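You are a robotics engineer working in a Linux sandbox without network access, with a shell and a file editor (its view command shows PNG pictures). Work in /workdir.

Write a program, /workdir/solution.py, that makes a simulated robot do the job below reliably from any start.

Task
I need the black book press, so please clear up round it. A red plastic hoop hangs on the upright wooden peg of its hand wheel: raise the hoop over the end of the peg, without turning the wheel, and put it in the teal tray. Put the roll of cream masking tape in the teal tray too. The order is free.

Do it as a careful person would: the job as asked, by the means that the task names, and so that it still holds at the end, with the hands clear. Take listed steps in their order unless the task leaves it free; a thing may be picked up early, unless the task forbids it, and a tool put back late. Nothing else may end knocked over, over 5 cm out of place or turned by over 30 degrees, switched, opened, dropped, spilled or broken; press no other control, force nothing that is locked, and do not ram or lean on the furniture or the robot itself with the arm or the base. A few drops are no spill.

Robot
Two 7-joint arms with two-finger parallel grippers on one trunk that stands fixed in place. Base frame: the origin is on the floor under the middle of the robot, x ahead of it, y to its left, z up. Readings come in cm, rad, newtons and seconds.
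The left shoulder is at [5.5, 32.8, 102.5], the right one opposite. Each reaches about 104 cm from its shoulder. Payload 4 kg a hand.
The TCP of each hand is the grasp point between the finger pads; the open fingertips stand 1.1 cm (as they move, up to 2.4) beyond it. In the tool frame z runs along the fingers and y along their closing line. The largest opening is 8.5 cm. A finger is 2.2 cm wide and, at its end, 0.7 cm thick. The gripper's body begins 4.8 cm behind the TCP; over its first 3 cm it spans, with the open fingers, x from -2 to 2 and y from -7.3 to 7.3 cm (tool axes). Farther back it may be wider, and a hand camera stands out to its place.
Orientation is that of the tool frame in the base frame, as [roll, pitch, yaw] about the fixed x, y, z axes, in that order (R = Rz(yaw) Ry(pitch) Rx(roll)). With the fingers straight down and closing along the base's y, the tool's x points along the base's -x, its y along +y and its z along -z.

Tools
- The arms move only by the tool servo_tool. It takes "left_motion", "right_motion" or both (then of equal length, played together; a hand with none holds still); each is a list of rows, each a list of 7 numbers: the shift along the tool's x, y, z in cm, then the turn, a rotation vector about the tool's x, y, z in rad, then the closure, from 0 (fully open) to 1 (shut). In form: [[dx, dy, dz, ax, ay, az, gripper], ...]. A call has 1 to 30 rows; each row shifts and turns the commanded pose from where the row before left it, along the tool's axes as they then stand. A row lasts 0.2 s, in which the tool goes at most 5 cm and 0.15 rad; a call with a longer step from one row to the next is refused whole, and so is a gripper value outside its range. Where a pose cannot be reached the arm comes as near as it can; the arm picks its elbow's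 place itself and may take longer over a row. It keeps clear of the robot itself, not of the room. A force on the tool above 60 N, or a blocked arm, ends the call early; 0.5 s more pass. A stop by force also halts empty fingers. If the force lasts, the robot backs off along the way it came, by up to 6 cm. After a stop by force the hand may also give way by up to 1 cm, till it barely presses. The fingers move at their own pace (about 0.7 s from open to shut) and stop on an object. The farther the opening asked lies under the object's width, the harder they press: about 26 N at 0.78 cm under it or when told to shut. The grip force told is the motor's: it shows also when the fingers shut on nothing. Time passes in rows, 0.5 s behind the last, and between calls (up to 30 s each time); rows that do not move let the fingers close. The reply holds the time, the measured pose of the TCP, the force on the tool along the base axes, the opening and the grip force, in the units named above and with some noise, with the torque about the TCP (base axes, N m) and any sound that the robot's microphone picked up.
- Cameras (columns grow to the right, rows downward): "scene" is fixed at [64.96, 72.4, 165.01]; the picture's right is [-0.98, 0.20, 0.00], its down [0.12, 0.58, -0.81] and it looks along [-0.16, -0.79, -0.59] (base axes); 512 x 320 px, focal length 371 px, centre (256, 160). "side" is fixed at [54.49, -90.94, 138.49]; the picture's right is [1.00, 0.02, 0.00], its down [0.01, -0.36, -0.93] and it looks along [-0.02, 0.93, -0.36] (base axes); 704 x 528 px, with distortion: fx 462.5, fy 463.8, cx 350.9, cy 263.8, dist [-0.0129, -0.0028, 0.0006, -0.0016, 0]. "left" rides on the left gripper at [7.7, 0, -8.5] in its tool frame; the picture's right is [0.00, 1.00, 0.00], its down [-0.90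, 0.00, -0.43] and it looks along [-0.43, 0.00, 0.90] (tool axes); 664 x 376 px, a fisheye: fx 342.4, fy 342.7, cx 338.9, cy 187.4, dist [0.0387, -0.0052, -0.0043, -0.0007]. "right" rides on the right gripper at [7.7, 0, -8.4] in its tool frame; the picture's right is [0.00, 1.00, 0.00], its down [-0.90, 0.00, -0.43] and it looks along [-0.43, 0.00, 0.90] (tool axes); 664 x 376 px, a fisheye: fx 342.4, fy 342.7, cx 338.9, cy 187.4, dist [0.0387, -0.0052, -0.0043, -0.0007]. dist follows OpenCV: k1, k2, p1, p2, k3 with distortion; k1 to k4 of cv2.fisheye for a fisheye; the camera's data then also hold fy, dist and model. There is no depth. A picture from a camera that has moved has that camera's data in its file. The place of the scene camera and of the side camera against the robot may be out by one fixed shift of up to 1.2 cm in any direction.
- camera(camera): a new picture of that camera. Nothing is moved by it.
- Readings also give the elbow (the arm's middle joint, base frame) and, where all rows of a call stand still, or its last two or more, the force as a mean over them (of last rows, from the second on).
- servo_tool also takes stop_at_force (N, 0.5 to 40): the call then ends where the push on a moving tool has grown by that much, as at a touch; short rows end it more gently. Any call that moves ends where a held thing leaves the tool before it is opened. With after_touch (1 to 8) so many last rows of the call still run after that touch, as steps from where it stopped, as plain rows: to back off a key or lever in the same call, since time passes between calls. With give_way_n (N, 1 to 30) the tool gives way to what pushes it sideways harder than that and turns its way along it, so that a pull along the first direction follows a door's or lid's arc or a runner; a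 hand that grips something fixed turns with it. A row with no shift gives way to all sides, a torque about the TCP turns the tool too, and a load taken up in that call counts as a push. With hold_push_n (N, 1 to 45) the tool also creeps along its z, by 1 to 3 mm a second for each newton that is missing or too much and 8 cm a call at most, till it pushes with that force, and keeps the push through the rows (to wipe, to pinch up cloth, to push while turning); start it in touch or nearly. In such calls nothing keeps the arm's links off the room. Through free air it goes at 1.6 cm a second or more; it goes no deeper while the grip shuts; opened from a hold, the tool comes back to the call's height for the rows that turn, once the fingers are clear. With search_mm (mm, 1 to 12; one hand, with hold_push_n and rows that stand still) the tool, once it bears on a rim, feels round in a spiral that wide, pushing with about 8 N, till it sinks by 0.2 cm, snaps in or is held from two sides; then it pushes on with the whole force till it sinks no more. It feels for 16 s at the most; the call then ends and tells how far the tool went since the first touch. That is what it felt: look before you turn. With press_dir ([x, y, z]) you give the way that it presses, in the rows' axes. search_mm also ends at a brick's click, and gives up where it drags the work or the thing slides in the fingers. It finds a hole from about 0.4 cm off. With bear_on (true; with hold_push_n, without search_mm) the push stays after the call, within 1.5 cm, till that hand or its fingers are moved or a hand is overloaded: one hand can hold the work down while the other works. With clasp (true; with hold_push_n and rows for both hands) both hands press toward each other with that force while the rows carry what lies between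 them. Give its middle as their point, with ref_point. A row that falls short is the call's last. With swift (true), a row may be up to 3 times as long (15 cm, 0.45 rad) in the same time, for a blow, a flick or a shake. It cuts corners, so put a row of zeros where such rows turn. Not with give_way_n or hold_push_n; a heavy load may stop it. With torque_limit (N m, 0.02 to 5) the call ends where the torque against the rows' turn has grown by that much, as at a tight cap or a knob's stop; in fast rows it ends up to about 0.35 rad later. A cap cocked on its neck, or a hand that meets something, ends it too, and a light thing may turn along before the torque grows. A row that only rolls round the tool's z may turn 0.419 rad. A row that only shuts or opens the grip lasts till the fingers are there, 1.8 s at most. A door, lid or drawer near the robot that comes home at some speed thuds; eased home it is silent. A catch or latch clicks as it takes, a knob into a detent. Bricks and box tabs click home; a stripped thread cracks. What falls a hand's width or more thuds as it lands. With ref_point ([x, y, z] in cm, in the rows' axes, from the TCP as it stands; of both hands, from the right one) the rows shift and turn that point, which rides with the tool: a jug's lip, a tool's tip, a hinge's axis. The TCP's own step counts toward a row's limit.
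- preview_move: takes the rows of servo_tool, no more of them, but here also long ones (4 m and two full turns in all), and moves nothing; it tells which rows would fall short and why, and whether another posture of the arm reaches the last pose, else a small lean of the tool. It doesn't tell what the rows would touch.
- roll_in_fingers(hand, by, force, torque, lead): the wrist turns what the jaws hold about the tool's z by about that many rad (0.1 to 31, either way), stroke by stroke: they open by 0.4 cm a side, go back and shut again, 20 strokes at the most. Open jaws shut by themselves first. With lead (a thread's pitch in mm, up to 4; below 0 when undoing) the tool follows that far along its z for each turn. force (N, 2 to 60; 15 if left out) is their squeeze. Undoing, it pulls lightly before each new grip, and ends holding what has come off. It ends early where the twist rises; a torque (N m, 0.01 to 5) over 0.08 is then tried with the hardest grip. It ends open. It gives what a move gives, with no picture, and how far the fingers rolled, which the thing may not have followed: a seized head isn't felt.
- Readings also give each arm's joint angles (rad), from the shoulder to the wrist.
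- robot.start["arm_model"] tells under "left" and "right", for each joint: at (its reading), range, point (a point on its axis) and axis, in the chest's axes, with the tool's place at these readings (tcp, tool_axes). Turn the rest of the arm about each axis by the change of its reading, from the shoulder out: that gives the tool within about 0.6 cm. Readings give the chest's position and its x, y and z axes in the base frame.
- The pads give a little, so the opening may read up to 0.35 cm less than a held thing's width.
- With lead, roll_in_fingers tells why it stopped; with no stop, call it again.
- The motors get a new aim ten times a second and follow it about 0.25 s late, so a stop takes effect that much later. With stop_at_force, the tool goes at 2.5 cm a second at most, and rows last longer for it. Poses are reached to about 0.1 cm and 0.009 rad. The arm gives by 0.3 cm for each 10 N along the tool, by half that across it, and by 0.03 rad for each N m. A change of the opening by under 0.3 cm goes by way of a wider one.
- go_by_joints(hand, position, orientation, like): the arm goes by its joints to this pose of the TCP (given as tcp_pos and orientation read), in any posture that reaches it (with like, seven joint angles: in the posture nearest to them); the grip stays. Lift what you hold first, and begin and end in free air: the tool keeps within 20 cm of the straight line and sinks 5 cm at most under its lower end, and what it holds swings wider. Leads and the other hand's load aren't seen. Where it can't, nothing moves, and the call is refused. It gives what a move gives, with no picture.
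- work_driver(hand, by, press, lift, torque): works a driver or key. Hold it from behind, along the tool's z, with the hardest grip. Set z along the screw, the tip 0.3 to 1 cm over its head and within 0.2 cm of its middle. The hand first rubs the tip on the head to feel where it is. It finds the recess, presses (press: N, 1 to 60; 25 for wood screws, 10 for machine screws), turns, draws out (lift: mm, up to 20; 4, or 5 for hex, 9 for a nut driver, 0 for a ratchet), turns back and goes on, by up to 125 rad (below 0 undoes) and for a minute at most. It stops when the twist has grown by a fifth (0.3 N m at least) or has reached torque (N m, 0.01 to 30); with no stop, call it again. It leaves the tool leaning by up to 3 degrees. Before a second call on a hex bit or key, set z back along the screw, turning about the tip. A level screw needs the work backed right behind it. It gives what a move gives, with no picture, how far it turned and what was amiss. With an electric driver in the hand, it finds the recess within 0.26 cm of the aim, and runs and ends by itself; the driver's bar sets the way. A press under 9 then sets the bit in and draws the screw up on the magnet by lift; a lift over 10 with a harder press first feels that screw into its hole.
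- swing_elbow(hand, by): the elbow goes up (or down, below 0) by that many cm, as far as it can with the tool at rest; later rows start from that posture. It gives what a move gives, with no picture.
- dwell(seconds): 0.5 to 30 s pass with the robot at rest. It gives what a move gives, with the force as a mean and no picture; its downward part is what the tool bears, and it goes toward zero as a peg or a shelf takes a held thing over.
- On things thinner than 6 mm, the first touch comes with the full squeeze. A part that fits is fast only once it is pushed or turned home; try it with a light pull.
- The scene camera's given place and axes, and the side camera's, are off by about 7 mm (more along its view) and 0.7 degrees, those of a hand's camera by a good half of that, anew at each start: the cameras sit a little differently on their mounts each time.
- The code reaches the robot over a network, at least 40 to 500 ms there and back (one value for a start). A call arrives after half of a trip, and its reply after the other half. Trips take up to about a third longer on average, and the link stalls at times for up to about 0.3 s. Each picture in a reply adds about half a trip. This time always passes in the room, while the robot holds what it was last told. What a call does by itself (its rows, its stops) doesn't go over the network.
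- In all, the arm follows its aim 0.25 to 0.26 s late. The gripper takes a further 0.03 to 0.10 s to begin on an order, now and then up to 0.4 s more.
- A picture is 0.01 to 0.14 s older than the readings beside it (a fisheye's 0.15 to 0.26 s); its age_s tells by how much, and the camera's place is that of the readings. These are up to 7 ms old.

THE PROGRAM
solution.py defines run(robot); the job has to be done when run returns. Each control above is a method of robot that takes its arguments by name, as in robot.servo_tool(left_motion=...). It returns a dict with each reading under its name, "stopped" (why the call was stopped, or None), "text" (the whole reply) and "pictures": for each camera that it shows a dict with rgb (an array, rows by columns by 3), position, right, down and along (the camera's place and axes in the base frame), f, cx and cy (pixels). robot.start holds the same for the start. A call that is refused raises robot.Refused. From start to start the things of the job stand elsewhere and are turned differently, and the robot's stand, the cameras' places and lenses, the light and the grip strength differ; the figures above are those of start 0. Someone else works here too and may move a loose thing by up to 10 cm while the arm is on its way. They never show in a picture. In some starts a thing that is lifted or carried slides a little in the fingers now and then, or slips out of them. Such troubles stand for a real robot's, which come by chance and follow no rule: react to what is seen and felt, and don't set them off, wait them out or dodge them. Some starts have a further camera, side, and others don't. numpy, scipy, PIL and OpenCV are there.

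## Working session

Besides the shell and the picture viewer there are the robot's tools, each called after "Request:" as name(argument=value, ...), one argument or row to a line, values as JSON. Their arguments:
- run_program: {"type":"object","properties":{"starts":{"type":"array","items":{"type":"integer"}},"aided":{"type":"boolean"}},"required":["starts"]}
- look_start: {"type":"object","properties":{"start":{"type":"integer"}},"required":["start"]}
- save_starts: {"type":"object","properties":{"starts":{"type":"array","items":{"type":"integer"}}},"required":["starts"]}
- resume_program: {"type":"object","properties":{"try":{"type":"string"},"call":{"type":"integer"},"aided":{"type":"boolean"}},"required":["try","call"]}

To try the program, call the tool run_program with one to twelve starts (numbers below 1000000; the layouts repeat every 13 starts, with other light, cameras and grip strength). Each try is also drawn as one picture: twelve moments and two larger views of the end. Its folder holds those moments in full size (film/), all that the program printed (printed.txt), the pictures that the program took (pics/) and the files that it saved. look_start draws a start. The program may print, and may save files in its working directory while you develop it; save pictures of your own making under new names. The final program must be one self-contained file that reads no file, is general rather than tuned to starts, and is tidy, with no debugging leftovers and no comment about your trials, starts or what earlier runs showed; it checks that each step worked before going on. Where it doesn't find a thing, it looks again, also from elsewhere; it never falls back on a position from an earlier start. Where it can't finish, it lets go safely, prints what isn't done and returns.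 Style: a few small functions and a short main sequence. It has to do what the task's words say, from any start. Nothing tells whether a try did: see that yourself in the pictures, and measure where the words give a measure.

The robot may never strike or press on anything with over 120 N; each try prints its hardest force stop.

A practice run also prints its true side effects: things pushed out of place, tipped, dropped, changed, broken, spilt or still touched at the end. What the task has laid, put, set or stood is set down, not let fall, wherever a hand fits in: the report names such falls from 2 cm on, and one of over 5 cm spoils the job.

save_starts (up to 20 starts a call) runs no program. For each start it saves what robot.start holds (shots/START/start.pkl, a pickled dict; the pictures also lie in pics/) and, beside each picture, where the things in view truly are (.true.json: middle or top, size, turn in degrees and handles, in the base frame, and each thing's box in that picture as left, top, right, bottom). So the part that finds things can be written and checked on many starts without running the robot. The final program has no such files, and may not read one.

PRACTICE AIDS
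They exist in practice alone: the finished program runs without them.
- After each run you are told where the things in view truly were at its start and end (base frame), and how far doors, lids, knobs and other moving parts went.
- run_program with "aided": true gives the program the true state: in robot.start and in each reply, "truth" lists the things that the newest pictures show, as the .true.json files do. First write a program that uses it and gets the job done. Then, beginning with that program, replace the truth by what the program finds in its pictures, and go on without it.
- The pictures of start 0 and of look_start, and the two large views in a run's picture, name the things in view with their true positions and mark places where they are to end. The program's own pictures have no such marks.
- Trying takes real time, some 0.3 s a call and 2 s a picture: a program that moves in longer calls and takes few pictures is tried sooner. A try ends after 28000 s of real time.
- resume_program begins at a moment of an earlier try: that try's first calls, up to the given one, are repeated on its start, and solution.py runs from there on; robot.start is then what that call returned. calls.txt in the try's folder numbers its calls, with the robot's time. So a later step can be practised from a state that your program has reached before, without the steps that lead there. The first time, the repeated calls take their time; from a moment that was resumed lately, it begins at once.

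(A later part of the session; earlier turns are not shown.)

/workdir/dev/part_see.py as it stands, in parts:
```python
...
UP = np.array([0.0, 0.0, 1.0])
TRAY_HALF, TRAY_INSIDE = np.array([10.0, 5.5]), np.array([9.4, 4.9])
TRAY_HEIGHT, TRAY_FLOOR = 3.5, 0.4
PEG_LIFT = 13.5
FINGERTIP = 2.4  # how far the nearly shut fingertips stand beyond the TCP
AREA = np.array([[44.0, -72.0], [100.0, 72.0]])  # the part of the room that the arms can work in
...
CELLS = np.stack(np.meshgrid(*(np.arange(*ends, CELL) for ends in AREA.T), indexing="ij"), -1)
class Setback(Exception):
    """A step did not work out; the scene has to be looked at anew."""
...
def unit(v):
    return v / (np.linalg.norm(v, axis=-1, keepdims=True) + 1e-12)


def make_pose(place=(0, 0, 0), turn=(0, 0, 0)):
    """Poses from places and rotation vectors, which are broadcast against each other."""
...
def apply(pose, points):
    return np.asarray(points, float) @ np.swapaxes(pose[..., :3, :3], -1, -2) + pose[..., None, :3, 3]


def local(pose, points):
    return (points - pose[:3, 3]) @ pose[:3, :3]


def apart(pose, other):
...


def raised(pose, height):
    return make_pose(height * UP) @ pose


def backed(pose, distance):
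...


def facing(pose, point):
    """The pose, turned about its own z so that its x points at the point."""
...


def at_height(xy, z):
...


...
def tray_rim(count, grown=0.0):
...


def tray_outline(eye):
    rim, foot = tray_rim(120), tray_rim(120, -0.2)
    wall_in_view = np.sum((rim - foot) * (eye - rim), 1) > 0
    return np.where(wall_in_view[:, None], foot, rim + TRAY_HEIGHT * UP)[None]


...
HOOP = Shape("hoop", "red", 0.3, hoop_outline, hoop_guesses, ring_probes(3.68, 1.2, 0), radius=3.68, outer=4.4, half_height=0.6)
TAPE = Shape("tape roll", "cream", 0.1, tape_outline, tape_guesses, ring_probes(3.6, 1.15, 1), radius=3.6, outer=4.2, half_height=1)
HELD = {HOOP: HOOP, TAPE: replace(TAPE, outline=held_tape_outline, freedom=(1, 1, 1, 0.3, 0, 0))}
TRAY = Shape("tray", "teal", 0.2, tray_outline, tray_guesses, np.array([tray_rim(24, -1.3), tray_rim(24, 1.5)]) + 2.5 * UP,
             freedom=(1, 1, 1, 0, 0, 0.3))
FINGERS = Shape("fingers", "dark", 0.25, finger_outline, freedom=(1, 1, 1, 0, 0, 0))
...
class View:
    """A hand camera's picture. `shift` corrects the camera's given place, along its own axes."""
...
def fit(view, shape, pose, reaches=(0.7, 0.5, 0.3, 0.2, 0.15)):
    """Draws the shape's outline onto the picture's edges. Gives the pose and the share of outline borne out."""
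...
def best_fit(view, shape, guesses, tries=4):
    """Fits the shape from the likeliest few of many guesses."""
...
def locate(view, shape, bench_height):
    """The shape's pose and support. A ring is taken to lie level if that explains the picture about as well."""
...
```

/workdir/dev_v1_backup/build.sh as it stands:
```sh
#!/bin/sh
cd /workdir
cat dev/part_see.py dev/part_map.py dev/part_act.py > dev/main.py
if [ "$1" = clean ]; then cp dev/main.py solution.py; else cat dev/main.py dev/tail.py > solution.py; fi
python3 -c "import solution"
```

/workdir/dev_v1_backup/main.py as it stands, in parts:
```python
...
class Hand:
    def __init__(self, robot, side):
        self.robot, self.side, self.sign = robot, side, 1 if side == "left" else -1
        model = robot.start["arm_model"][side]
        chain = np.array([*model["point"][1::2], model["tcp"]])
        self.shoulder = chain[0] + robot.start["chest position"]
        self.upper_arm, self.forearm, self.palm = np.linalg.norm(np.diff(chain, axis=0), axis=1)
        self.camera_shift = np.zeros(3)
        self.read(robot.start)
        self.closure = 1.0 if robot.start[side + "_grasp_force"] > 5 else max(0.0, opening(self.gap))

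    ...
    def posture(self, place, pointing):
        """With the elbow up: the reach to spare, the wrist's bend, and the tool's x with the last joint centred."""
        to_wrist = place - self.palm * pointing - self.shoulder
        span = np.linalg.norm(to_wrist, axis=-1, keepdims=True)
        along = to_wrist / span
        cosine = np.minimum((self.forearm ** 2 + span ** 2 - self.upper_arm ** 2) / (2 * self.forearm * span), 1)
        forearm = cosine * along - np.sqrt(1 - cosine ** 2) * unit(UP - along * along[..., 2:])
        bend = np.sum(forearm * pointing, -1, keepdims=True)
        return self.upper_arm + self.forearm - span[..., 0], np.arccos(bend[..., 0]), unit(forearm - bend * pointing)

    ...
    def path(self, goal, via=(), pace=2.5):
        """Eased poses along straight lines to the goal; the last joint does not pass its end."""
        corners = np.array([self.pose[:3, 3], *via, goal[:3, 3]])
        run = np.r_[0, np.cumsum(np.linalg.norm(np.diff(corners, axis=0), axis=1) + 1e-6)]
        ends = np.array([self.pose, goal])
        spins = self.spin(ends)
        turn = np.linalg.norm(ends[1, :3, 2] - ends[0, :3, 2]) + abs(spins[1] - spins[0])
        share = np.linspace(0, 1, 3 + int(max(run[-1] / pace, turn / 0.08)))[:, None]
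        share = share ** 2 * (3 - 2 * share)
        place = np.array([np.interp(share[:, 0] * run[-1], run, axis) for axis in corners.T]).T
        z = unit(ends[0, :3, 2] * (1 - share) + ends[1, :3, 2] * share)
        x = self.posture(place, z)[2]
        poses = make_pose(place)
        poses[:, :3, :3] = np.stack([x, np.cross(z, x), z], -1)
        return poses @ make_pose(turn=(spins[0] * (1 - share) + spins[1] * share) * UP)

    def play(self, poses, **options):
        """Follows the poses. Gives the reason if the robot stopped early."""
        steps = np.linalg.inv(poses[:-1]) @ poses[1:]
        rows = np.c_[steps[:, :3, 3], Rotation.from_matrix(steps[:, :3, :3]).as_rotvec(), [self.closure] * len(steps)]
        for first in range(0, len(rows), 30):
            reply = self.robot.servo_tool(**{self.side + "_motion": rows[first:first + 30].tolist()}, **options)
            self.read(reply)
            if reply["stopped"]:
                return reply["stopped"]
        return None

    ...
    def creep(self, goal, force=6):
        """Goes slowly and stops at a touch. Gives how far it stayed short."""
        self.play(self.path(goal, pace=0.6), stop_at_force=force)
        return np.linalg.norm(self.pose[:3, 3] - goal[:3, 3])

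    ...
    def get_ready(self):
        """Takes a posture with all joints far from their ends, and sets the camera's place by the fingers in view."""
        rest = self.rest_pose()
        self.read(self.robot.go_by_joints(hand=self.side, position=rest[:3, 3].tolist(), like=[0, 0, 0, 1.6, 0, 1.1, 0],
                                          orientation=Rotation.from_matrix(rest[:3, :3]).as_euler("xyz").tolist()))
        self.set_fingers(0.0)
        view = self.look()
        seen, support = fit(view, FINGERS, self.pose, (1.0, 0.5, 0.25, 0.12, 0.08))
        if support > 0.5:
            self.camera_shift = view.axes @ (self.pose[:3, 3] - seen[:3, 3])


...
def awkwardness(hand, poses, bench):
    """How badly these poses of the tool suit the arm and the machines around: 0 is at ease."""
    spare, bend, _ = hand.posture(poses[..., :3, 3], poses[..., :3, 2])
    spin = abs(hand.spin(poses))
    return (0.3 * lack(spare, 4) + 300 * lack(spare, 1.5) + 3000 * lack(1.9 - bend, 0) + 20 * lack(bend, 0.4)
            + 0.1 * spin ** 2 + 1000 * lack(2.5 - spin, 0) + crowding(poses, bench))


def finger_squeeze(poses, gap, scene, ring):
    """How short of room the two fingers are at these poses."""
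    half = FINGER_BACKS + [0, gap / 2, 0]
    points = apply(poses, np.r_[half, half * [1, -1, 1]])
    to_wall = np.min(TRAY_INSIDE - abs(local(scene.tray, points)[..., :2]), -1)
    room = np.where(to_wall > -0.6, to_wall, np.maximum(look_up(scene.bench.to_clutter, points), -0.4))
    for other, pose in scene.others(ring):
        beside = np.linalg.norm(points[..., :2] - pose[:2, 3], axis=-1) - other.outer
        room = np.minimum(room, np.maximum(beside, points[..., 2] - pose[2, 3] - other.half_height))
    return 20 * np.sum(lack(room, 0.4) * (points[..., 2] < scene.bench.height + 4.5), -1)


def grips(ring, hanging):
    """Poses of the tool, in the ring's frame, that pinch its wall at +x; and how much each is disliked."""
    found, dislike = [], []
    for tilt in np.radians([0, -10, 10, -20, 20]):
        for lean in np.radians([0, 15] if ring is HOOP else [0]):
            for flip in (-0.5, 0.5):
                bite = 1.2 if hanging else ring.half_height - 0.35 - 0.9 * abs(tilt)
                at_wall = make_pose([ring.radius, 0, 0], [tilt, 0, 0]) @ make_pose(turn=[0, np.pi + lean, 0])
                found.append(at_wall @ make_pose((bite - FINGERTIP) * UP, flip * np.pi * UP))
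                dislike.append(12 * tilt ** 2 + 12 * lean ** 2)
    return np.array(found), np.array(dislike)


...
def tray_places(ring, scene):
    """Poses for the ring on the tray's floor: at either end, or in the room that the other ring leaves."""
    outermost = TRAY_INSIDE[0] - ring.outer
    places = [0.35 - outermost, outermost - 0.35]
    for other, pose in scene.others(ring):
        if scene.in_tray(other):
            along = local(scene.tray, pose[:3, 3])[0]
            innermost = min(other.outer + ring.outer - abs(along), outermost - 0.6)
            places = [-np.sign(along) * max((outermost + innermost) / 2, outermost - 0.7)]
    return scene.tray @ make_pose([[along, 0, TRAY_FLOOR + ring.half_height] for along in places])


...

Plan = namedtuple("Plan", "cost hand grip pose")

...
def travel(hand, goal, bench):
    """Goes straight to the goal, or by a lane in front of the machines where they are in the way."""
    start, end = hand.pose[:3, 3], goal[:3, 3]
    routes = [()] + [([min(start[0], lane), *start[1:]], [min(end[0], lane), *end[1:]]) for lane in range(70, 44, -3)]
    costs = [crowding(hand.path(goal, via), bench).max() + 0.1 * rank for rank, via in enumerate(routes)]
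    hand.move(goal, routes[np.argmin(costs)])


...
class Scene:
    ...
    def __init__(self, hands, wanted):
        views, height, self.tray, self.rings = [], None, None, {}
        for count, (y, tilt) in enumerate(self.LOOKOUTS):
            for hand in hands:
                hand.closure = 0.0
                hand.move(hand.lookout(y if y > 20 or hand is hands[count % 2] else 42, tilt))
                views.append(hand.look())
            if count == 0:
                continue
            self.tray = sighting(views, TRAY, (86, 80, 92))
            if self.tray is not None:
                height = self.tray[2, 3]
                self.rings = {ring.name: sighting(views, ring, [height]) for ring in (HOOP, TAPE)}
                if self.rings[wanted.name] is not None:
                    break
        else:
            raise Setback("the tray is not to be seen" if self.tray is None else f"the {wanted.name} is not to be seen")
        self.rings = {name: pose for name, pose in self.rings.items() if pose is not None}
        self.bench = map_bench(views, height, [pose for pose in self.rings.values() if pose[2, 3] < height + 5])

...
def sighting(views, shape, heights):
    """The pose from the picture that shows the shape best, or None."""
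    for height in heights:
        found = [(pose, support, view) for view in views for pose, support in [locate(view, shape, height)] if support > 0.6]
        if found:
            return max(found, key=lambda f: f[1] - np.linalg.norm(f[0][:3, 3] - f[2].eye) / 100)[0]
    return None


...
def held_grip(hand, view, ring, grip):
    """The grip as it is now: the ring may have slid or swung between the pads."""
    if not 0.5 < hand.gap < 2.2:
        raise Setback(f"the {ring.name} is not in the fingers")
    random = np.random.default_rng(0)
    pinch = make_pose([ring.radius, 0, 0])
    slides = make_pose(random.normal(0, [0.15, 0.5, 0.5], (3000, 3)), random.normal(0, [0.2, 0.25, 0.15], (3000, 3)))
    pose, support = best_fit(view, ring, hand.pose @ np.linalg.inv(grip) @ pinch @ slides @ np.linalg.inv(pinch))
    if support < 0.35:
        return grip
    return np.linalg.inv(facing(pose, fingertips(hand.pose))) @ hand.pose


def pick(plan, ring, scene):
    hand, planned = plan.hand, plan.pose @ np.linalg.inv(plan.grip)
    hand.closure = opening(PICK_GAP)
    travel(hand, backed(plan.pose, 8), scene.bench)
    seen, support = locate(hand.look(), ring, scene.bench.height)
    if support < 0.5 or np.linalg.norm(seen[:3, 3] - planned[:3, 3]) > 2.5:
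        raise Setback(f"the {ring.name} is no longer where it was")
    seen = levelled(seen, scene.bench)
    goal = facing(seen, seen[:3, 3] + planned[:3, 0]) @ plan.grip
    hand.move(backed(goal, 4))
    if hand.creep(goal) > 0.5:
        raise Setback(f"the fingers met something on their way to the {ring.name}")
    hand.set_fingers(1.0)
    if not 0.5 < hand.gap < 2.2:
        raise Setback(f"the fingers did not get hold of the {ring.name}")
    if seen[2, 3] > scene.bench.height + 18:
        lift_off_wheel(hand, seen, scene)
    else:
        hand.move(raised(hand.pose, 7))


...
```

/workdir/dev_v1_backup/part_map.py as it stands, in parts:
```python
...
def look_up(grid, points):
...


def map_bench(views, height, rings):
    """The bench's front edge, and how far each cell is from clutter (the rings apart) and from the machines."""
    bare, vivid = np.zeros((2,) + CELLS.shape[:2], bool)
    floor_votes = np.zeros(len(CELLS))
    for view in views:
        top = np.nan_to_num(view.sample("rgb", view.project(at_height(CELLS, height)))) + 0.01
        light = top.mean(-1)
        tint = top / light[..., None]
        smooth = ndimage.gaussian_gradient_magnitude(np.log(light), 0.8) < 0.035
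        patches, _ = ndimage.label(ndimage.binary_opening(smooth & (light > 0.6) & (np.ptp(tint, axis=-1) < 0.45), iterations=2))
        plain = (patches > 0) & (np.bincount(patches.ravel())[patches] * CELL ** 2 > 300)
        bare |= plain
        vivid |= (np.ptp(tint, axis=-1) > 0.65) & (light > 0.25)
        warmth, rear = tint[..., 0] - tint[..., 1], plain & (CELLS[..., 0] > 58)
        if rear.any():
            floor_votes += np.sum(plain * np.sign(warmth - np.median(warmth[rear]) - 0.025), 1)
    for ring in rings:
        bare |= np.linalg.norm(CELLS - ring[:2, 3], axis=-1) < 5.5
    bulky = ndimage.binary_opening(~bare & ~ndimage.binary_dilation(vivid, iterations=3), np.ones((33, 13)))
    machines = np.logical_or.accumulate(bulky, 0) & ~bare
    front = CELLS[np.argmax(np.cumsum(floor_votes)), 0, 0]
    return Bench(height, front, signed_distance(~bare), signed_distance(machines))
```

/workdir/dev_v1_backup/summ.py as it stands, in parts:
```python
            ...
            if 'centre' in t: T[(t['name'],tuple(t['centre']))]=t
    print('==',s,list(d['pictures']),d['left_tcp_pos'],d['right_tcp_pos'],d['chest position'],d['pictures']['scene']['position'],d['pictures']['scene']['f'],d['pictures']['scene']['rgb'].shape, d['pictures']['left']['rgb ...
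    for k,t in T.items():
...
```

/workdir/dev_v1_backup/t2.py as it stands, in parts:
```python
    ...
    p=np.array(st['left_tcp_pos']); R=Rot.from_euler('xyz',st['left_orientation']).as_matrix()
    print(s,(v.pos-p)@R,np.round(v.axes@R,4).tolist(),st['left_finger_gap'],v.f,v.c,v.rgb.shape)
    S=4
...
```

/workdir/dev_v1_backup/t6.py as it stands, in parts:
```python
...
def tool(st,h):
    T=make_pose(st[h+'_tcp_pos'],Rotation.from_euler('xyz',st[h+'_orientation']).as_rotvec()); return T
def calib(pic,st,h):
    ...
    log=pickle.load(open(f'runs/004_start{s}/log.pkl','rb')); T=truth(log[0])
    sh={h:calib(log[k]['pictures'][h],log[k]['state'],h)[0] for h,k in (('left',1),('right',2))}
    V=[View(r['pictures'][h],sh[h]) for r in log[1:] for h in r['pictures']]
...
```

```bash
cd /workdir && python3 - <<'E'
s=open('dev/part_see.py').read()
s=s.replace('''    rim, foot = tray_rim(120), tray_rim(120, -0.2)
    wall_in_view = np.sum((rim - foot) * (eye - rim), 1) > 0
    return np.where(wall_in_view[:, None], foot, rim + TRAY_HEIGHT * UP)[None]''','''    rim, foot = tray_rim(120, -0.07) + TRAY_HEIGHT * UP, tray_rim(120, -0.5)
    outward = np.cross(np.gradient(rim, axis=0), rim - foot)
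    wall_in_view = np.sum(outward * (eye - rim), 1) > 0
    return np.where(wall_in_view[:, None], foot, rim)[None]''')
open('dev/part_see.py','w').write(s)
E
cat > dev/part_act.py <<'E'


# Moving

class Hand:
    def __init__(self, robot, side):
        self.robot, self.side, self.sign = robot, side, 1 if side == "left" else -1
        model = robot.start["arm_model"][side]
        chain = np.array([*model["point"][1::2], model["tcp"]])
        self.shoulder = chain[0] + robot.start["chest position"]
        self.upper_arm, self.forearm, self.palm = np.linalg.norm(np.diff(chain, axis=0), axis=1)
        self.camera_shift = np.zeros(3)
        self.asked_gap = OPEN_GAP
        self.read(robot.start)

    def read(self, reply):
        turn = Rotation.from_euler("xyz", reply[self.side + "_orientation"]).as_rotvec()
        self.pose = make_pose(reply[self.side + "_tcp_pos"], turn)
        self.gap = reply[self.side + "_finger_gap"]

    def holds(self):
        return self.asked_gap == 0 and 0.5 < self.gap < 2.3

    def look(self):
        return View(self.robot.camera(camera=self.side)["pictures"][self.side], self.camera_shift)

    def posture(self, place, pointing):
        """With the elbow up: the reach to spare, the wrist's bend, and the tool's x with the last joint centred."""
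        to_wrist = place - self.palm * pointing - self.shoulder
        span = np.linalg.norm(to_wrist, axis=-1, keepdims=True)
        along = to_wrist / span
        cosine = np.minimum((self.forearm ** 2 + span ** 2 - self.upper_arm ** 2) / (2 * self.forearm * span), 1)
        forearm = cosine * along - np.sqrt(1 - cosine ** 2) * unit(UP - along * along[..., 2:])
        bend = np.sum(forearm * pointing, -1, keepdims=True)
        return self.upper_arm + self.forearm - span[..., 0], np.arccos(bend[..., 0]), unit(forearm - bend * pointing)

    def spin(self, poses):
        """How far the last joint stands from its centre at these poses."""
        centred = self.posture(poses[..., :3, 3], poses[..., :3, 2])[2]
        return np.arctan2(-np.sum(centred * poses[..., :3, 1], -1), np.sum(centred * poses[..., :3, 0], -1))

    def path(self, goal, via=(), pace=2.5):
        """Eased poses along straight lines to the goal; the last joint does not pass its end."""
        corners = np.array([self.pose[:3, 3], *via, goal[:3, 3]])
        run = np.r_[0, np.cumsum(np.linalg.norm(np.diff(corners, axis=0), axis=1) + 1e-6)]
        ends = np.array([self.pose, goal])
        spins = self.spin(ends)
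        turn = np.linalg.norm(ends[1, :3, 2] - ends[0, :3, 2]) + abs(spins[1] - spins[0])
        share = np.linspace(0, 1, 3 + int(max(run[-1] / pace, turn / 0.08)))[:, None]
        share = share ** 2 * (3 - 2 * share)
        place = np.array([np.interp(share[:, 0] * run[-1], run, axis) for axis in corners.T]).T
        z = unit(ends[0, :3, 2] * (1 - share) + ends[1, :3, 2] * share)
        x = self.posture(place, z)[2]
        poses = make_pose(place)
        poses[:, :3, :3] = np.stack([x, np.cross(z, x), z], -1)
        return poses @ make_pose(turn=(spins[0] * (1 - share) + spins[1] * share) * UP)

    def play(self, poses, **options):
        """Follows the poses. Gives the reason if the robot stopped early."""
        steps = np.linalg.inv(poses[:-1]) @ poses[1:]
        closure = [1 - self.asked_gap / OPEN_GAP] * len(steps)
        rows = np.c_[steps[:, :3, 3], Rotation.from_matrix(steps[:, :3, :3]).as_rotvec(), closure]
        for first in range(0, len(rows), 30):
            reply = self.robot.servo_tool(**{self.side + "_motion": rows[first:first + 30].tolist()}, **options)
            self.read(reply)
            if reply["stopped"]:
                return reply["stopped"]
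        return None

    def move(self, goal, via=()):
        stopped = self.play(self.path(goal, via))
        if stopped or apart(self.pose, goal) > 2:
            raise Setback(f"the {self.side} hand did not get where it was to go: {stopped or 'out of reach'}")

    def creep(self, goal, force=6, pace=0.6):
        """Goes slowly and stops at a touch. Gives how far it stayed short."""
        self.play(self.path(goal, pace=pace), stop_at_force=force)
        return apart(self.pose, goal)

    def set_fingers(self, gap):
        self.asked_gap = min(gap, OPEN_GAP)
        self.play(np.array([self.pose] * 4))

    def lookout(self, out, tilt, x=53):
        """A pose high up, `out` to the hand's side, with the fingers tilted forward and the camera above them."""
        return make_pose([x, self.sign * out, 120], [0, -tilt, 0]) @ make_pose(turn=[np.pi, 0, 0])

    def rest_pose(self):
        return self.lookout(42, 0.45, x=45)

    def get_ready(self):
        """Takes a posture with all joints far from their ends, and sets the camera's place by the fingers in view."""
        rest = self.rest_pose()
        self.read(self.robot.go_by_joints(hand=self.side, position=rest[:3, 3].tolist(), like=[0, 0, 0, 1.6, 0, 1.1, 0],
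                                          orientation=Rotation.from_matrix(rest[:3, :3]).as_euler("xyz").tolist()))
        self.set_fingers(OPEN_GAP)
        view = self.look()
        seen, support = fit(view, FINGERS, self.pose, (1.0, 0.5, 0.25, 0.12, 0.08))
        if support > 0.5:
            self.camera_shift = view.axes @ (self.pose[:3, 3] - seen[:3, 3])


# Surveying

# Rounds of lookouts: how far out the left and the right hand stand, and their tilt
LOOKOUTS = [[(22, 22, 0.87), (22, 22, 0.44)], [(42, 42, 0.87)], [(2, 46, 0.5), (46, 2, 0.5)], [(30, 30, 1.15)]]


class Scene:
    """The tray, the rings and the bench, as the hands' cameras find them from above the bench's edge."""

    def __init__(self, hands):
        views, self.tray, self.rings = [], None, {}
        for lookouts in LOOKOUTS:
            for *outs, tilt in lookouts:
                for hand, out in zip(hands, outs):
                    hand.asked_gap = OPEN_GAP
                    hand.move(hand.lookout(out, tilt))
                    views.append(hand.look())
            if self.tray is None:
                unread = 0
                self.tray = sighting(views, TRAY, BENCH_HEIGHTS)
            if self.tray is not None:
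                found = {ring: sighting(views[unread:], ring, [self.tray[2, 3]]) for ring in RINGS if ring not in self.rings}
                self.rings.update({ring: pose for ring, pose in found.items() if pose is not None})
                unread = len(views)
            if len(self.rings) == len(RINGS):
                break
        if self.tray is None:
            raise Setback("the tray is not to be seen")
        self.bench = map_bench(views, self.tray[2, 3], self.rings.values())

    def others(self, ring):
        return [(other, pose) for other, pose in self.rings.items() if other is not ring]

    def on_wheel(self, ring):
        return self.rings[ring][2, 3] > self.bench.height + 18

    def over_tray(self, ring):
        return np.all(abs(local(self.tray, self.rings[ring][:3, 3])) < [*TRAY_INSIDE, 2 * TRAY_HEIGHT])

    def stowed(self, ring):
        """Whether the ring lies flat on the tray's floor, and leaves the other ring room to do so too."""
        if ring not in self.rings:
            return False
        pose = self.rings[ring]
        along, across, height = abs(local(self.tray, pose[:3, 3]))
        height -= TRAY_FLOOR + ring.half_height
        near = [(other, place) for other, place in self.others(ring) if self.over_tray(other)]
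        on_top = any(apart(pose, place) < 7.3 and pose[2, 3] - ring.half_height > place[2, 3] - other.half_height
                     for other, place in near)
        return (along > 3.5 or bool(near)) and along < 6.3 and across < 1.6 and height < 1.6 and pose[2, 2] > 0.96 and not on_top

    def check_tray(self, view, ring):
        """Brings the tray and what lies in it up to date from a close view. Tells whether the view shows it."""
        tray, support = locate(view, TRAY, self.bench.height)
        if support < 0.25 or apart(tray, self.tray) > 14 or abs(tray[2, 3] - self.tray[2, 3]) > 1.8:
            return False
        for other, pose in self.others(ring):
            if self.over_tray(other):
                self.rings[other] = make_pose(tray[:3, 3] - self.tray[:3, 3]) @ pose
                seen, support = locate(view, other, self.bench.height)
                if support > 0.6 and apart(seen, self.rings[other]) < 4:
                    self.rings[other] = seen
        self.tray = tray
        return True


def sighting(views, shape, bench_heights):
    """The pose from the picture that shows the shape best, or None."""
    for height in bench_heights:
        found = [(pose, support, view) for view in views for pose, support in [locate(view, shape, height)] if support > 0.58]
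        if found:
            return max(found, key=lambda f: f[1] - np.linalg.norm(f[0][:3, 3] - f[2].eye) / 100)[0]
    return None


# Choosing grips and routes

# Points on the outside of the gripper with its camera, and on the back of a finger, in the tool's frame
HULL = np.array([[x, side * y, z] for side in (-1, 1) for x, y, z in
                 [(2, 4, -3), (-2, 4, -3), (2, 6.4, -8), (-2, 6.4, -8), (8.6, 1.5, -8), (10.3, 1.5, -11), (9.5, 4.5, -14.5),
                  (-5.7, 1.5, -8.5), (0, 4.7, -16), (4.7, 0, -24), (-4.7, 0, -24), (0, 5, -24)]])
FINGER_BACK = np.array([[x, y, FINGERTIP - rise] for x in (-1.1, 0, 1.1) for y, rise in ((0.7, 0), (1.2, 2.7))])
TURNS = make_pose(turn=np.outer(np.linspace(0, 2 * np.pi, 60, endpoint=False), UP))
RELAY_COST, HOPELESS = 25.0, 400.0
Plan = namedtuple("Plan", "cost hand grip pose")


def lack(value, wanted):
    return np.maximum(wanted - value, 0) ** 2


def crowding(poses, bench):
    """How near the gripper comes to the machines and to what lies on the bench."""
    points = apply(poses, HULL)
    height = points[..., 2] - bench.height
    return np.sum(lack(look_up(bench.to_machine, points), 1.0) * (height < 30) + 3 * lack(height, 4.8), -1)


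def awkwardness(hand, poses, bench):
    """How badly these poses of the tool suit the arm and the machines around: 0 is at ease."""
    spare, bend, _ = hand.posture(poses[..., :3, 3], poses[..., :3, 2])
    spin = abs(hand.spin(poses))
    return (0.3 * lack(spare, 4) + 300 * lack(spare, 1.5) + 3000 * lack(1.9 - bend, 0) + 20 * lack(bend, 0.4)
            + 0.1 * spin ** 2 + 1000 * lack(2.5 - spin, 0) + crowding(poses, bench))


def finger_squeeze(poses, gap, scene, ring):
    """How short of room the two fingers are at these poses."""
    finger = FINGER_BACK + [0, gap / 2, 0]
    points = apply(poses, np.r_[finger, finger * [1, -1, 1]])
    to_wall = np.min(TRAY_INSIDE - abs(local(scene.tray, points)[..., :2]), -1)
    room = np.where(to_wall > -0.6, to_wall, np.maximum(look_up(scene.bench.to_clutter, points), -0.4))
    for other, pose in scene.others(ring):
        beside = np.linalg.norm(points[..., :2] - pose[:2, 3], axis=-1) - other.outer
        room = np.minimum(room, np.maximum(beside, points[..., 2] - pose[2, 3] - other.half_height))
    return 20 * np.sum(lack(room, 0.4) * (points[..., 2] < scene.bench.height + 4.5), -1)


def grips(ring, hanging):
    """Poses of the tool, in the ring's frame, that pinch its wall at +x; and how much each is disliked."""
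    for tilt in np.radians([0, -10, 10, -20, 20]):
        for lean in np.radians([0, 15] if ring is HOOP else [0]):
            at_wall = make_pose([ring.radius, 0, 0], [tilt, 0, 0]) @ make_pose(turn=[0, np.pi + lean, 0])
            bite = 1.2 if hanging else ring.half_height - 0.25 - 0.9 * abs(tilt)
            for flip in (-0.5, 0.5):
                yield at_wall @ make_pose((bite - FINGERTIP) * UP, flip * np.pi * UP), 12 * (tilt ** 2 + lean ** 2)


def tray_places(ring, scene):
    """Poses for the ring on the tray's floor: at either end, or in the room that the other ring leaves."""
    outermost = TRAY_INSIDE[0] - ring.outer
    places = [0.35 - outermost, outermost - 0.35]
    for other, pose in scene.others(ring):
        if scene.over_tray(other):
            along = local(scene.tray, pose[:3, 3])[0]
            innermost = other.outer + ring.outer - abs(along)
            places = [-np.sign(along) * np.clip((outermost + innermost) / 2, outermost - 0.7, outermost - 0.3)]
    return scene.tray @ make_pose([[along, 0, TRAY_FLOOR + ring.half_height] for along in places])


def relay_place(ring, scene, hands):
    """A pose for the ring on a bare spot of the bench that both hands reach."""
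    bench = scene.bench
    cost = np.max([np.linalg.norm(CELLS - hand.shoulder[:2], axis=-1) for hand in hands], 0)
    cost += 5 * (lack(bench.to_clutter, 7) + lack(bench.to_machine, 8) + lack(CELLS[..., 0] - bench.front, 8))
    for _, pose in scene.others(ring):
        cost += 5 * lack(np.linalg.norm(CELLS - pose[:2, 3], axis=-1), 12)
    return make_pose(at_height(CELLS[np.unravel_index(cost.argmin(), cost.shape)], bench.height + ring.half_height))


def set_down_options(hand, ring, grip, scene, relay):
    """Poses of the tool that lay the ring held by `grip` in the tray or, last, on the relay place; and their costs."""
    places = np.r_[tray_places(ring, scene), [relay]].repeat(len(TURNS), 0)
    poses = places @ np.resize(TURNS, places.shape) @ grip
    lowest_tip = apply(poses, FINGER_BACK * [1, 0, 1])[..., 2].min(-1)
    poses[:, 2, 3] += np.maximum(places[:, 2, 3] - ring.half_height + 0.1 - lowest_tip, 0)
    cost = awkwardness(hand, poses, scene.bench) + awkwardness(hand, raised(poses, HOVER), scene.bench) / 2
    cost += finger_squeeze(poses, RELEASE_GAP, scene, ring) + 0.2 * lack(poses[:, 0, 3] - scene.bench.front, 4)
    cost[:-len(TURNS)] += 0.3 * (np.sum((scene.tray[:3, 3] - poses[:-len(TURNS), :3, 3]) * poses[:-len(TURNS), :3, 0], -1) < -2)
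    for _, other in scene.others(ring):
        cost[:-len(TURNS)] += 0.3 * (apart(places[:-len(TURNS)], other) < apart(scene.tray, other) - 1)
    cost[-len(TURNS):] += RELAY_COST if apart(relay, scene.rings[ring]) > 5 else HOPELESS
    return poses, cost


def plan_pick(ring, scene, hands, relay):
    """The best hand and grip for taking the ring and laying it down."""
    plans = []
    hanging = scene.on_wheel(ring)
    for hand in hands:
        for grip, dislike in grips(ring, hanging):
            poses = scene.rings[ring] @ TURNS @ grip
            cost = awkwardness(hand, poses, scene.bench) + awkwardness(hand, backed(poses, 8), scene.bench) / 2
            cost += finger_squeeze(poses, PICK_GAP, scene, ring)
            if hanging:  # take it where it sticks out from the wheel: low and to the front
                inward = poses[:, 2, 3] + 0.2 * poses[:, 0, 3]
                cost += 2000 * (inward - inward.min())
            total = dislike + cost.min() + set_down_options(hand, ring, grip, scene, relay)[1].min()
            plans.append(Plan(total, hand, grip, poses[cost.argmin()]))
    return min(plans, key=lambda plan: plan.cost)


def travel(hand, goal, bench):
    """Goes straight to the goal, or by a lane in front of the machines where they are in the way."""
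    start, end = hand.pose[:3, 3], goal[:3, 3]
    routes = [()] + [([min(start[0], lane), *start[1:]], [min(end[0], lane), *end[1:]]) for lane in range(70, 44, -3)]
    costs = [crowding(hand.path(goal, via), bench).max() + 0.1 * rank for rank, via in enumerate(routes)]
    hand.move(goal, routes[np.argmin(costs)])


# The job

def pick(plan, ring, scene):
    """Looks at the ring from close by, pinches its wall and lifts it clear."""
    hand, planned = plan.hand, plan.pose @ np.linalg.inv(plan.grip)
    hand.asked_gap = PICK_GAP
    travel(hand, backed(plan.pose, 8), scene.bench)
    seen, support = locate(hand.look(), ring, scene.bench.height)
    if support < 0.45 or apart(seen, planned) > 2.5 or seen[:3, 2] @ planned[:3, 2] < 0.9:
        raise Setback(f"the {ring.name} is not where it was seen")
    goal = facing(seen, seen[:3, 3] + planned[:3, 0]) @ plan.grip
    hand.move(backed(goal, 4))
    if hand.creep(goal) > 0.6:
        raise Setback(f"the fingers met something on their way to the {ring.name}")
    hand.set_fingers(0)
    if not hand.holds():
        raise Setback(f"the fingers did not get hold of the {ring.name}")
    if scene.on_wheel(ring):
        lift_off_peg(hand, seen, scene.bench)
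    else:
        hand.move(raised(hand.pose, HOVER))


def lift_off_peg(hand, hoop, bench):
    """Eases the hoop away from the peg that it leans on, raises it over the peg's end and draws it back."""
    uphill = -hoop[:3, 2] * [1, 1, 0]
    for shift in (0.85 * uphill + 0.8 * UP, (PEG_LIFT - 0.8) * UP):
        if hand.creep(make_pose(shift) @ hand.pose) > 1 or not hand.holds():
            raise Setback("the hoop did not come up freely")
    hand.move(make_pose([-11, 0, 0]) @ hand.pose)


def held_grip(hand, view, ring, grip):
    """The grip as it is now: the ring may have slid or swung between the pads."""
    if not hand.holds():
        raise Setback(f"the {ring.name} has slipped out of the fingers")
    shape, random, pinch = HELD[ring], np.random.default_rng(0), make_pose([ring.radius, 0, 0])
    slides = make_pose(random.normal(0, [0.15, 0.5, 0.5], (3000, 3)), random.normal(0, shape.freedom[3:], (3000, 3)))
    pose, support = best_fit(view, shape, hand.pose @ np.linalg.inv(grip) @ pinch @ slides @ np.linalg.inv(pinch))
    if support < 0.48:
        return grip
    return np.linalg.inv(facing(pose, apply(hand.pose, [(FINGERTIP - 1) * UP])[0])) @ hand.pose


def deliver(plan, ring, scene, relay):
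    """Brings the held ring down to just over its place, checking tray and grip on the way."""
    hand, grip, checked, height = plan.hand, plan.grip, False, HOVER
    for _ in range(10):
        poses, cost = set_down_options(hand, ring, grip, scene, relay)
        best = np.argmin(cost + (2 if checked else 0.1) * abs(hand.spin(poses) - hand.spin(hand.pose)))
        goal = poses[best]
        if checked and apart(raised(goal, HOVER), hand.pose) < 1.2:
            hand.move(raised(goal, HOVER - 1))
            if hand.creep(raised(goal, 0.8), force=4) < 0.3:
                return
            hand.creep(raised(hand.pose, HOVER - 2))
        travel(hand, raised(goal, height), scene.bench)
        view = hand.look()
        grip = held_grip(hand, view, ring, grip)
        checked = best >= len(poses) - len(TURNS) or scene.check_tray(view, ring)
        height = HOVER if checked else min(height + 7, 3 * HOVER)
    raise Setback(f"the {ring.name} could not be brought to its place")


def let_go(hand, bench):
    """Lowers whatever the hand holds until it is borne, opens a little and backs away."""
    hand.set_fingers(hand.asked_gap)
    if hand.holds():
        hand.creep(raised(hand.pose, bench.height + FINGERTIP - 1.5 - hand.pose[2, 3]), force=4, pace=0.2)
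    hand.set_fingers(max(hand.gap + 0.5, RELEASE_GAP))
    hand.creep(backed(hand.pose, 5))
    hand.creep(raised(hand.pose, np.clip(bench.height + 12 - hand.pose[2, 3], 1, 6)))


def stow(ring, scene, hands):
    """Moves the ring into the tray or, if no hand reaches both, to where the other hand can take it on."""
    relay = relay_place(ring, scene, hands)
    plan = plan_pick(ring, scene, hands, relay)
    if plan.cost > HOPELESS:
        raise Setback(f"no hand can get at the {ring.name}")
    for hand in hands:
        if hand is not plan.hand:
            hand.move(hand.rest_pose())
    try:
        pick(plan, ring, scene)
        deliver(plan, ring, scene, relay)
    finally:
        let_go(plan.hand, scene.bench)
        travel(plan.hand, plan.hand.lookout(*LOOKOUTS[0][0][1:]), scene.bench)


def run(robot):
    hands = [Hand(robot, "left"), Hand(robot, "right")]
    undone, turns = RINGS, Counter()
    for hand in hands:
        hand.get_ready()
    for _ in range(ROUNDS):
        try:
            scene = Scene(hands)
            undone = [ring for ring in RINGS if not scene.stowed(ring)]
            if not undone:
                break
            ring = min(undone, key=lambda ring: (ring not in scene.rings, turns[ring] // 3))
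            turns[ring] += 1
            if ring not in scene.rings:
                raise Setback(f"the {ring.name} is not to be seen")
            stow(ring, scene, hands)
        except (Setback, robot.Refused) as setback:
            print(f"Looking again: {setback}.")
    for hand in hands:
        hand.creep(hand.rest_pose(), force=20, pace=2.5)
    for ring in undone:
        print(f"Not done: the {ring.name} was not seen to lie in the tray.")
E
python3 - <<'E'
s=open('/workdir/dev/part_see.py').read()
s=s.replace('''PEG_LIFT = 13.5
''','''PEG_LIFT = 13.5  # takes the hanging hoop over the peg's end
HOVER = 6.5  # how high over its place a ring is carried
OPEN_GAP, PICK_GAP, RELEASE_GAP = 8.5, 2.6, 1.9
ROUNDS = 14
BENCH_HEIGHTS = (86, 80, 92, 74, 98)  # the search for the tray starts from each of these in turn
''')
s=s.replace('''HELD = {HOOP''','''RINGS = [HOOP, TAPE]
HELD = {HOOP''')
open('/workdir/dev/part_see.py','w').write(s)
s=open('/workdir/dev/part_map.py').read()
s=s.replace('''    for ring in rings:
        bare |= np.linalg.norm(CELLS - ring[:2, 3], axis=-1) < 5.5''','''    for ring in (ring for ring in rings if ring[2, 3] < height + 2):
        bare |= np.linalg.norm(CELLS - ring[:2, 3], axis=-1) < 5.5''')
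open('/workdir/dev/part_map.py','w').write(s)
E
cat > dev/tail.py <<'E'


# ---- development logging only
import pickle as _pickle, traceback as _tb
np.set_printoptions(suppress=True, precision=2, linewidth=200)
_run, _LOG, _ST, _TXT = run, [], {}, []
_print = print

def _say(*a):
    _TXT.append(f"[{len(_LOG)}] " + " ".join(str(x) for x in a))

def print(*a):
    _say("PRINT", *a); _print(f"[{len(_LOG)}]", *[str(x)[:170] for x in a])

class _Spy:
    def __init__(self, robot):
        self._r, self.start, self.Refused = robot, robot.start, robot.Refused
        _ST.update({k: v for k, v in robot.start.items() if k not in ('pictures', 'text')})
    def __getattr__(self, name):
        def call(**kw):
            r = getattr(self._r, name)(**kw)
            _ST.update({k: v for k, v in r.items() if k not in ('pictures', 'text')})
            _LOG.append(dict(call=name, args=kw, state=dict(_ST), pictures=r.get('pictures', {}), text=r.get('text')))
            if r.get('stopped'): _say('STOPPED', r['stopped'][:110])
            return r
        return call

def _truth(name):
    for t in _ST.get('truth', []):
        if name.split()[0] in t['name'] and 'centre' in t:
            return np.array(t['centre']) - (1.75 * UP if name == 'tray' else 0), t['tilt']

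def _show(shape, pose, support):
    if pose is None: return f"{shape.name}: none"
    t = _truth(shape.name)
    return f"{shape.name}: {support:.2f} at {pose[:3,3]} tilt {np.degrees(np.arccos(min(1,pose[2,2]))):.0f}" + (f" err {pose[:3,3]-t[0]} truetilt {t[1]}" if t else "")

def _wrap(name, after):
    f = globals()[name]
    def g(*a, **k):
        r = f(*a, **k); after(r, *a); return r
    globals()[name] = g

import inspect as _inspect
def _caller(): return [f.function for f in _inspect.stack(0)[3:8]]
_wrap('best_fit', lambda r, view, shape, *a: None if 'locate' in _caller() else _say('  held', _show(shape, *r)))
_wrap('locate', lambda r, view, shape, *a: None if 'sighting' in _caller() else _say('  see', _show(shape, *r)))
_wrap('sighting', lambda r, views, shape, *a: _say('survey', len(views), _show(shape, r, 1)))
_wrap('plan_pick', lambda p, ring, scene, hands, relay, *a: _say(f'PLAN {ring.name} {p.cost:.1f} {p.hand.side} tcp {p.pose[:3,3]} z {p.pose[:3,2]} x {p.pose[:3,0]} relay {relay[:2,3]} front {scene.bench.front:.1f}'))
_wrap('held_grip', lambda g, hand, view, ring, old: _say(f'  gap {hand.gap} tips in ring {apply(g, [FINGERTIP*UP])[0]} z {g[:3,2]}'))
_creep = Hand.creep
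def _c(self, goal, *a, **k):
    r = _creep(self, goal, *a, **k); _say(f"  creep {self.side} to {goal[:3,3]} short {r:.2f} gap {self.gap} q {np.array(_ST[self.side+'_joint angles'])}"); return r
Hand.creep = _c

def run(robot):
    try:
        _run(_Spy(robot))
    except Exception:
        _print(_tb.format_exc())
    finally:
        _pickle.dump(_LOG, open('log.pkl', 'wb'))
        open('debug.txt', 'w').write("\n".join(_TXT) + "\n")
E
dev/build.sh && python3 dev/t6.py | cut -c95-140 | head -30
```

```text
3 [-10.96  75.23   2.  ] 0.3s   
7 [-0.22 -0.06 -0.12] 0.3s      
6 [ 0.62  0.39 -0.1 ] 0.4s      
0 [-0.27 -0.05  0.32] 0.5s      
7 [-3.28 78.97  0.52] 0.4s      
9 [-0.07 -0.34 -0.17] 0.5s      
5 [ 0.01  0.26 -0.2 ] 0.4s      
7 [-0.15 -0.13  0.  ] 0.4s      
5 [ 0.32  0.28 -0.39] 0.7s      
5 [ 0.08 -0.26  0.12] 0.4s      
3 [ 0.65  1.81 -0.23] 0.4s      
4 [0.05 0.2  0.36] 0.4s         
3 [-14.16  73.62  -0.4 ] 0.3s   
9 [ 0.04 -0.15  0.42] 0.2s      
3 [-0.03 -0.35 -0.1 ] 0.5s      
6 [ 0.24 -0.12  0.26] 0.5s      
8 [-13.78  80.79  -1.17] 0.3s   
8 [0.12 0.13 0.32] 0.7s         
69 [-0.09  0.24 -0.44] 0.6s      
97 [ 0.03 -0.21 -0.01] 0.5s      
82 [ 0.01  0.45 -0.22] 0.7s      
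97 [ 0.25 -0.13 -0.04] 0.3s      
42 [ 0.11 -0.59 -1.14] 0.3s      
59 [ 1.13 -0.68 -1.64] 0.3s      
```

Request:
run_program(
  starts=[2,9,12],
  aided=true,
)

```text
start 2: the program ran to its end; ended at 278 s after 112 calls; force stops 0; side effects: none; picture: runs/006_start2/film.png
truly, at the start (base frame, cm): plastic hoop middle [74.6, -3.0, 111.2], turned 90.0 degrees; finished tray top [63.0, -11.1, 86.4], turned 90.0 degrees; masking tape roll middle [84.8, 29.7, 87.0], turned -28.0 degrees; leather bookmark middle [58.8, -32.1, 86.1], turned -90.0 degrees; binding wire middle [58.8, 48.9, 86.5], turned -90.0 degrees; leather bookmark middle [64.3, -32.1, 86.1], turned -90.0 degrees; binding wire middle [62.3, 48.9, 86.5], turned -90.0 degrees; glued journal middle [62.3, 11.9, 86.7], turned -90.0 degrees; finished tray middle [63.0, -11.1, 87.7], turned 90.0 degrees
truly, at the end (base frame, cm): plastic hoop middle [62.9, -15.7, 87.0], turned 35.0 degrees; finished tray top [63.0, -11.1, 86.4], turned 90.0 degrees; masking tape roll middle [63.0, -6.7, 87.4], turned 12.0 degrees; binding wire middle [58.8, 48.9, 86.5], turned -90.0 degrees; leather bookmark middle [58.8, -32.1, 86.1], turned -90.0 degrees; binding wire middle [62.3, 48.9, 86.5], turned -90.0 degrees; leather bookmark middle [64.3, -32.1, 86.1], turned -90.0 degrees; hot foil stamper lever middle [87.4, -47.0, 116.9], turned to -0.0 degrees (shut 0.0, open 70.0)
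truly, parts that move: hot foil stamper lever turns from 0 (shut) to 70 (open) degrees: -0 at the start, -0 to -0 on the way, -0 at the end; book press crank wheel turns from 0 (shut) to 1080 (open) degrees: 0 at the start, 0 to 0 on the way, 0 at the end; wire closer lever turns from 0 (shut) to 60 (open) degrees: -0 at the start, -0 to -0 on the way, -0 at the end; book press platen slides from 0 (shut) to 59 (open) mm: 0 at the start, 0 to 0 on the way, 0 at the end; book press rubber pad slides from 0 (shut) to 12 (open) mm: -0 at the start, -0 to -0 on the way, -0 at the end; hot foil stamper ram slides from 0 (shut) to 34 (open) mm: 0 at the start, 0 to 0 on the way, 0 at the end; wire closer ram slides from 0 (shut) to 32 (open) mm: 0 at the start, 0 to 0 on the way, 0 at the end
[54] Looking again: the left hand did not get where it was to go: stopped in row 9 (left hand): the held thing left the tool; the commanded pose is now the measured one.
[77] Looking again: the left hand did not get where it was to go: stopped in row 2 (left hand): the held thing left the tool; the commanded pose is now the measured one.

start 9: the program ran to its end; ended at 501 s after 235 calls; force stops 1, the hardest at 60 N; side effects: book press wheel was changed; tape was dropped, not set down; masking tape roll was let fall 6 cm into its place; picture: runs/006_start9/film.png
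truly, at the start (base frame, cm): plastic hoop middle [74.6, -8.0, 111.2], turned 90.0 degrees; finished tray top [78.5, -30.3, 86.4], turned -169.0 degrees; masking tape roll middle [64.6, 8.1, 87.0], turned -20.0 degrees; binding wire middle [62.8, 29.0, 86.5], turned -90.0 degrees; binding wire middle [66.3, 29.0, 86.5], turned -90.0 degrees; song page block middle [64.3, 48.0, 86.2], turned -90.0 degrees; leather bookmark middle [62.8, -52.0, 86.1], turned -90.0 degrees; leather bookmark middle [68.3, -52.0, 86.1], turned -90.0 degrees
truly, at the end (base frame, cm): plastic hoop middle [75.5, -4.6, 111.3], turned 141.0 degrees; finished tray top [78.5, -30.3, 86.4], turned -169.0 degrees; masking tape roll middle [70.3, -10.1, 88.8], turned -78.0 degrees; song page block middle [64.3, 48.0, 86.2], turned -90.0 degrees; leather bookmark middle [62.8, -52.0, 86.1], turned -90.0 degrees; binding wire middle [62.8, 29.0, 86.5], turned -90.0 degrees; binding wire middle [66.3, 29.0, 86.5], turned -90.0 degrees; leather bookmark middle [68.3, -52.0, 86.1], turned -90.0 degrees; hot foil stamper lever middle [87.4, -52.0, 116.9], turned to -0.0 degrees (shut 0.0, open 70.0)
truly, parts that move: hot foil stamper lever turns from 0 (shut) to 70 (open) degrees: -0 at the start, -0 to -0 on the way, -0 at the end; wire closer lever turns from 0 (shut) to 60 (open) degrees: -0 at the start, -0 to -0 on the way, -0 at the end; book press crank wheel turns from 0 (shut) to 1080 (open) degrees: 0 at the start, 0 to 19.3 on the way, 19.3 at the end; book press platen slides from 0 (shut) to 59 (open) mm: 0 at the start, 0 to 1 on the way, 1 at the end; book press rubber pad slides from 0 (shut) to 12 (open) mm: -0 at the start, -0 to -0 on the way, -0 at the end; wire closer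 ram slides from 0 (shut) to 32 (open) mm: 0 at the start, 0 to 0 on the way, 0 at the end; card stock cupboard door turns from 0 (shut) to 110 (open) degrees: 0 at the start, 0 to 0 on the way, 0 at the end; hot foil stamper ram slides from 0 (shut) to 34 (open) mm: 0 at the start, 0 to 0 on the way, 0 at the end
[20] Looking again: row 8 steps farther than a row can; nothing moved.
[34] Looking again: row 8 steps farther than a row can; nothing moved.
[48] Looking again: row 8 steps farther than a row can; nothing moved.
[70] Looking again: the right hand did not get where it was to go: stopped in row 12 (right hand): the force on the tool passed its limit at 60 N (the readings are from after 
[87] Looking again: the right hand did not get where it was to go: stopped in row 4 (right hand): the arm was blocked (hand on something outside); the commanded pose is now th
[104] Looking again: the right hand did not get where it was to go: stopped in row 4 (right hand): the arm was blocked (hand on something outside); the commanded pose is now th
[118] Looking again: row 5 steps farther than a row can; nothing moved.
[132] Looking again: row 5 steps farther than a row can; nothing moved.
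[146] Looking again: row 5 steps farther than a row can; nothing moved.
[163] Looking again: the right hand did not get where it was to go: stopped in row 4 (right hand): the arm was blocked (hand on something outside); the commanded pose is now th
[180] Looking again: the right hand did not get where it was to go: stopped in row 4 (right hand): the arm was blocked (hand on something outside); the commanded pose is now th
[197] Looking again: the right hand did not get where it was to go: stopped in row 4 (right hand): the arm was blocked (hand on something outside); the commanded pose is now th
[211] Looking again: row 5 steps farther than a row can; nothing moved.
[225] Looking again: row 5 steps farther than a row can; nothing moved.
[227] Not done: the hoop was not seen to lie in the tray.
[227] Not done: the tape roll was not seen to lie in the tray.

start 12: the program ran to its end; ended at 278 s after 114 calls; force stops 0; side effects: none; picture: runs/006_start12/film.png
truly, at the start (base frame, cm): plastic hoop middle [74.6, -8.0, 111.2], turned 90.0 degrees; finished tray top [60.6, -17.2, 86.4], turned -149.0 degrees; masking tape roll middle [69.0, 51.4, 87.0], turned -6.0 degrees; leather bookmark middle [58.8, -34.4, 86.1], turned -90.0 degrees; binding wire middle [58.8, 46.6, 86.5], turned -90.0 degrees; leather bookmark middle [64.3, -34.4, 86.1], turned -90.0 degrees; finished tray middle [60.6, -17.2, 87.7], turned -149.0 degrees; binding wire middle [62.3, 46.6, 86.5], turned -90.0 degrees; glued journal middle [62.3, 9.6, 86.7], turned -90.0 degrees
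truly, at the end (base frame, cm): plastic hoop middle [56.8, -19.8, 87.0], turned -9.0 degrees; finished tray top [60.6, -17.2, 86.4], turned -149.0 degrees; masking tape roll middle [64.7, -14.9, 87.4], turned -56.0 degrees; binding wire middle [58.8, 46.6, 86.5], turned -90.0 degrees; leather bookmark middle [58.8, -34.4, 86.1], turned -90.0 degrees; binding wire middle [62.3, 46.6, 86.5], turned -90.0 degrees; leather bookmark middle [64.3, -34.4, 86.1], turned -90.0 degrees; hot foil stamper lever middle [87.4, -52.0, 116.9], turned to -0.0 degrees (shut 0.0, open 70.0); song page block middle [60.3, 65.6, 86.2], turned -90.0 degrees; finished tray middle [60.6, -17.2, 87.7], turned -149.0 degrees
truly, parts that move: hot foil stamper lever turns from 0 (shut) to 70 (open) degrees: -0 at the start, -0 to -0 on the way, -0 at the end; wire closer lever turns from 0 (shut) to 60 (open) degrees: -0 at the start, -0 to -0 on the way, -0 at the end; book press crank wheel turns from 0 (shut) to 1080 (open) degrees: 0 at the start, 0 to 0.1 on the way, 0.1 at the end; book press platen slides from 0 (shut) to 59 (open) mm: 0 at the start, 0 to 0 on the way, 0 at the end; book press rubber pad slides from 0 (shut) to 12 (open) mm: -0 at the start, -0 to -0 on the way, -0 at the end; hot foil stamper ram slides from 0 (shut) to 34 (open) mm: 0 at the start, 0 to 0 on the way, 0 at the end; wire closer ram slides from 0 (shut) to 32 (open) mm: 0 at the start, 0 to 0 on the way, 0 at the end; page punch ram slides from 0 (shut) to 27 (open) mm: 0 at the start, 0 to 0 on the way, 0 at the end
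[20] Looking again: row 15 steps farther than a row can; nothing moved.
[68] Looking again: the left hand did not get where it was to go: stopped in row 10 (left hand): the held thing left the tool; the commanded pose is now the measured one.
```

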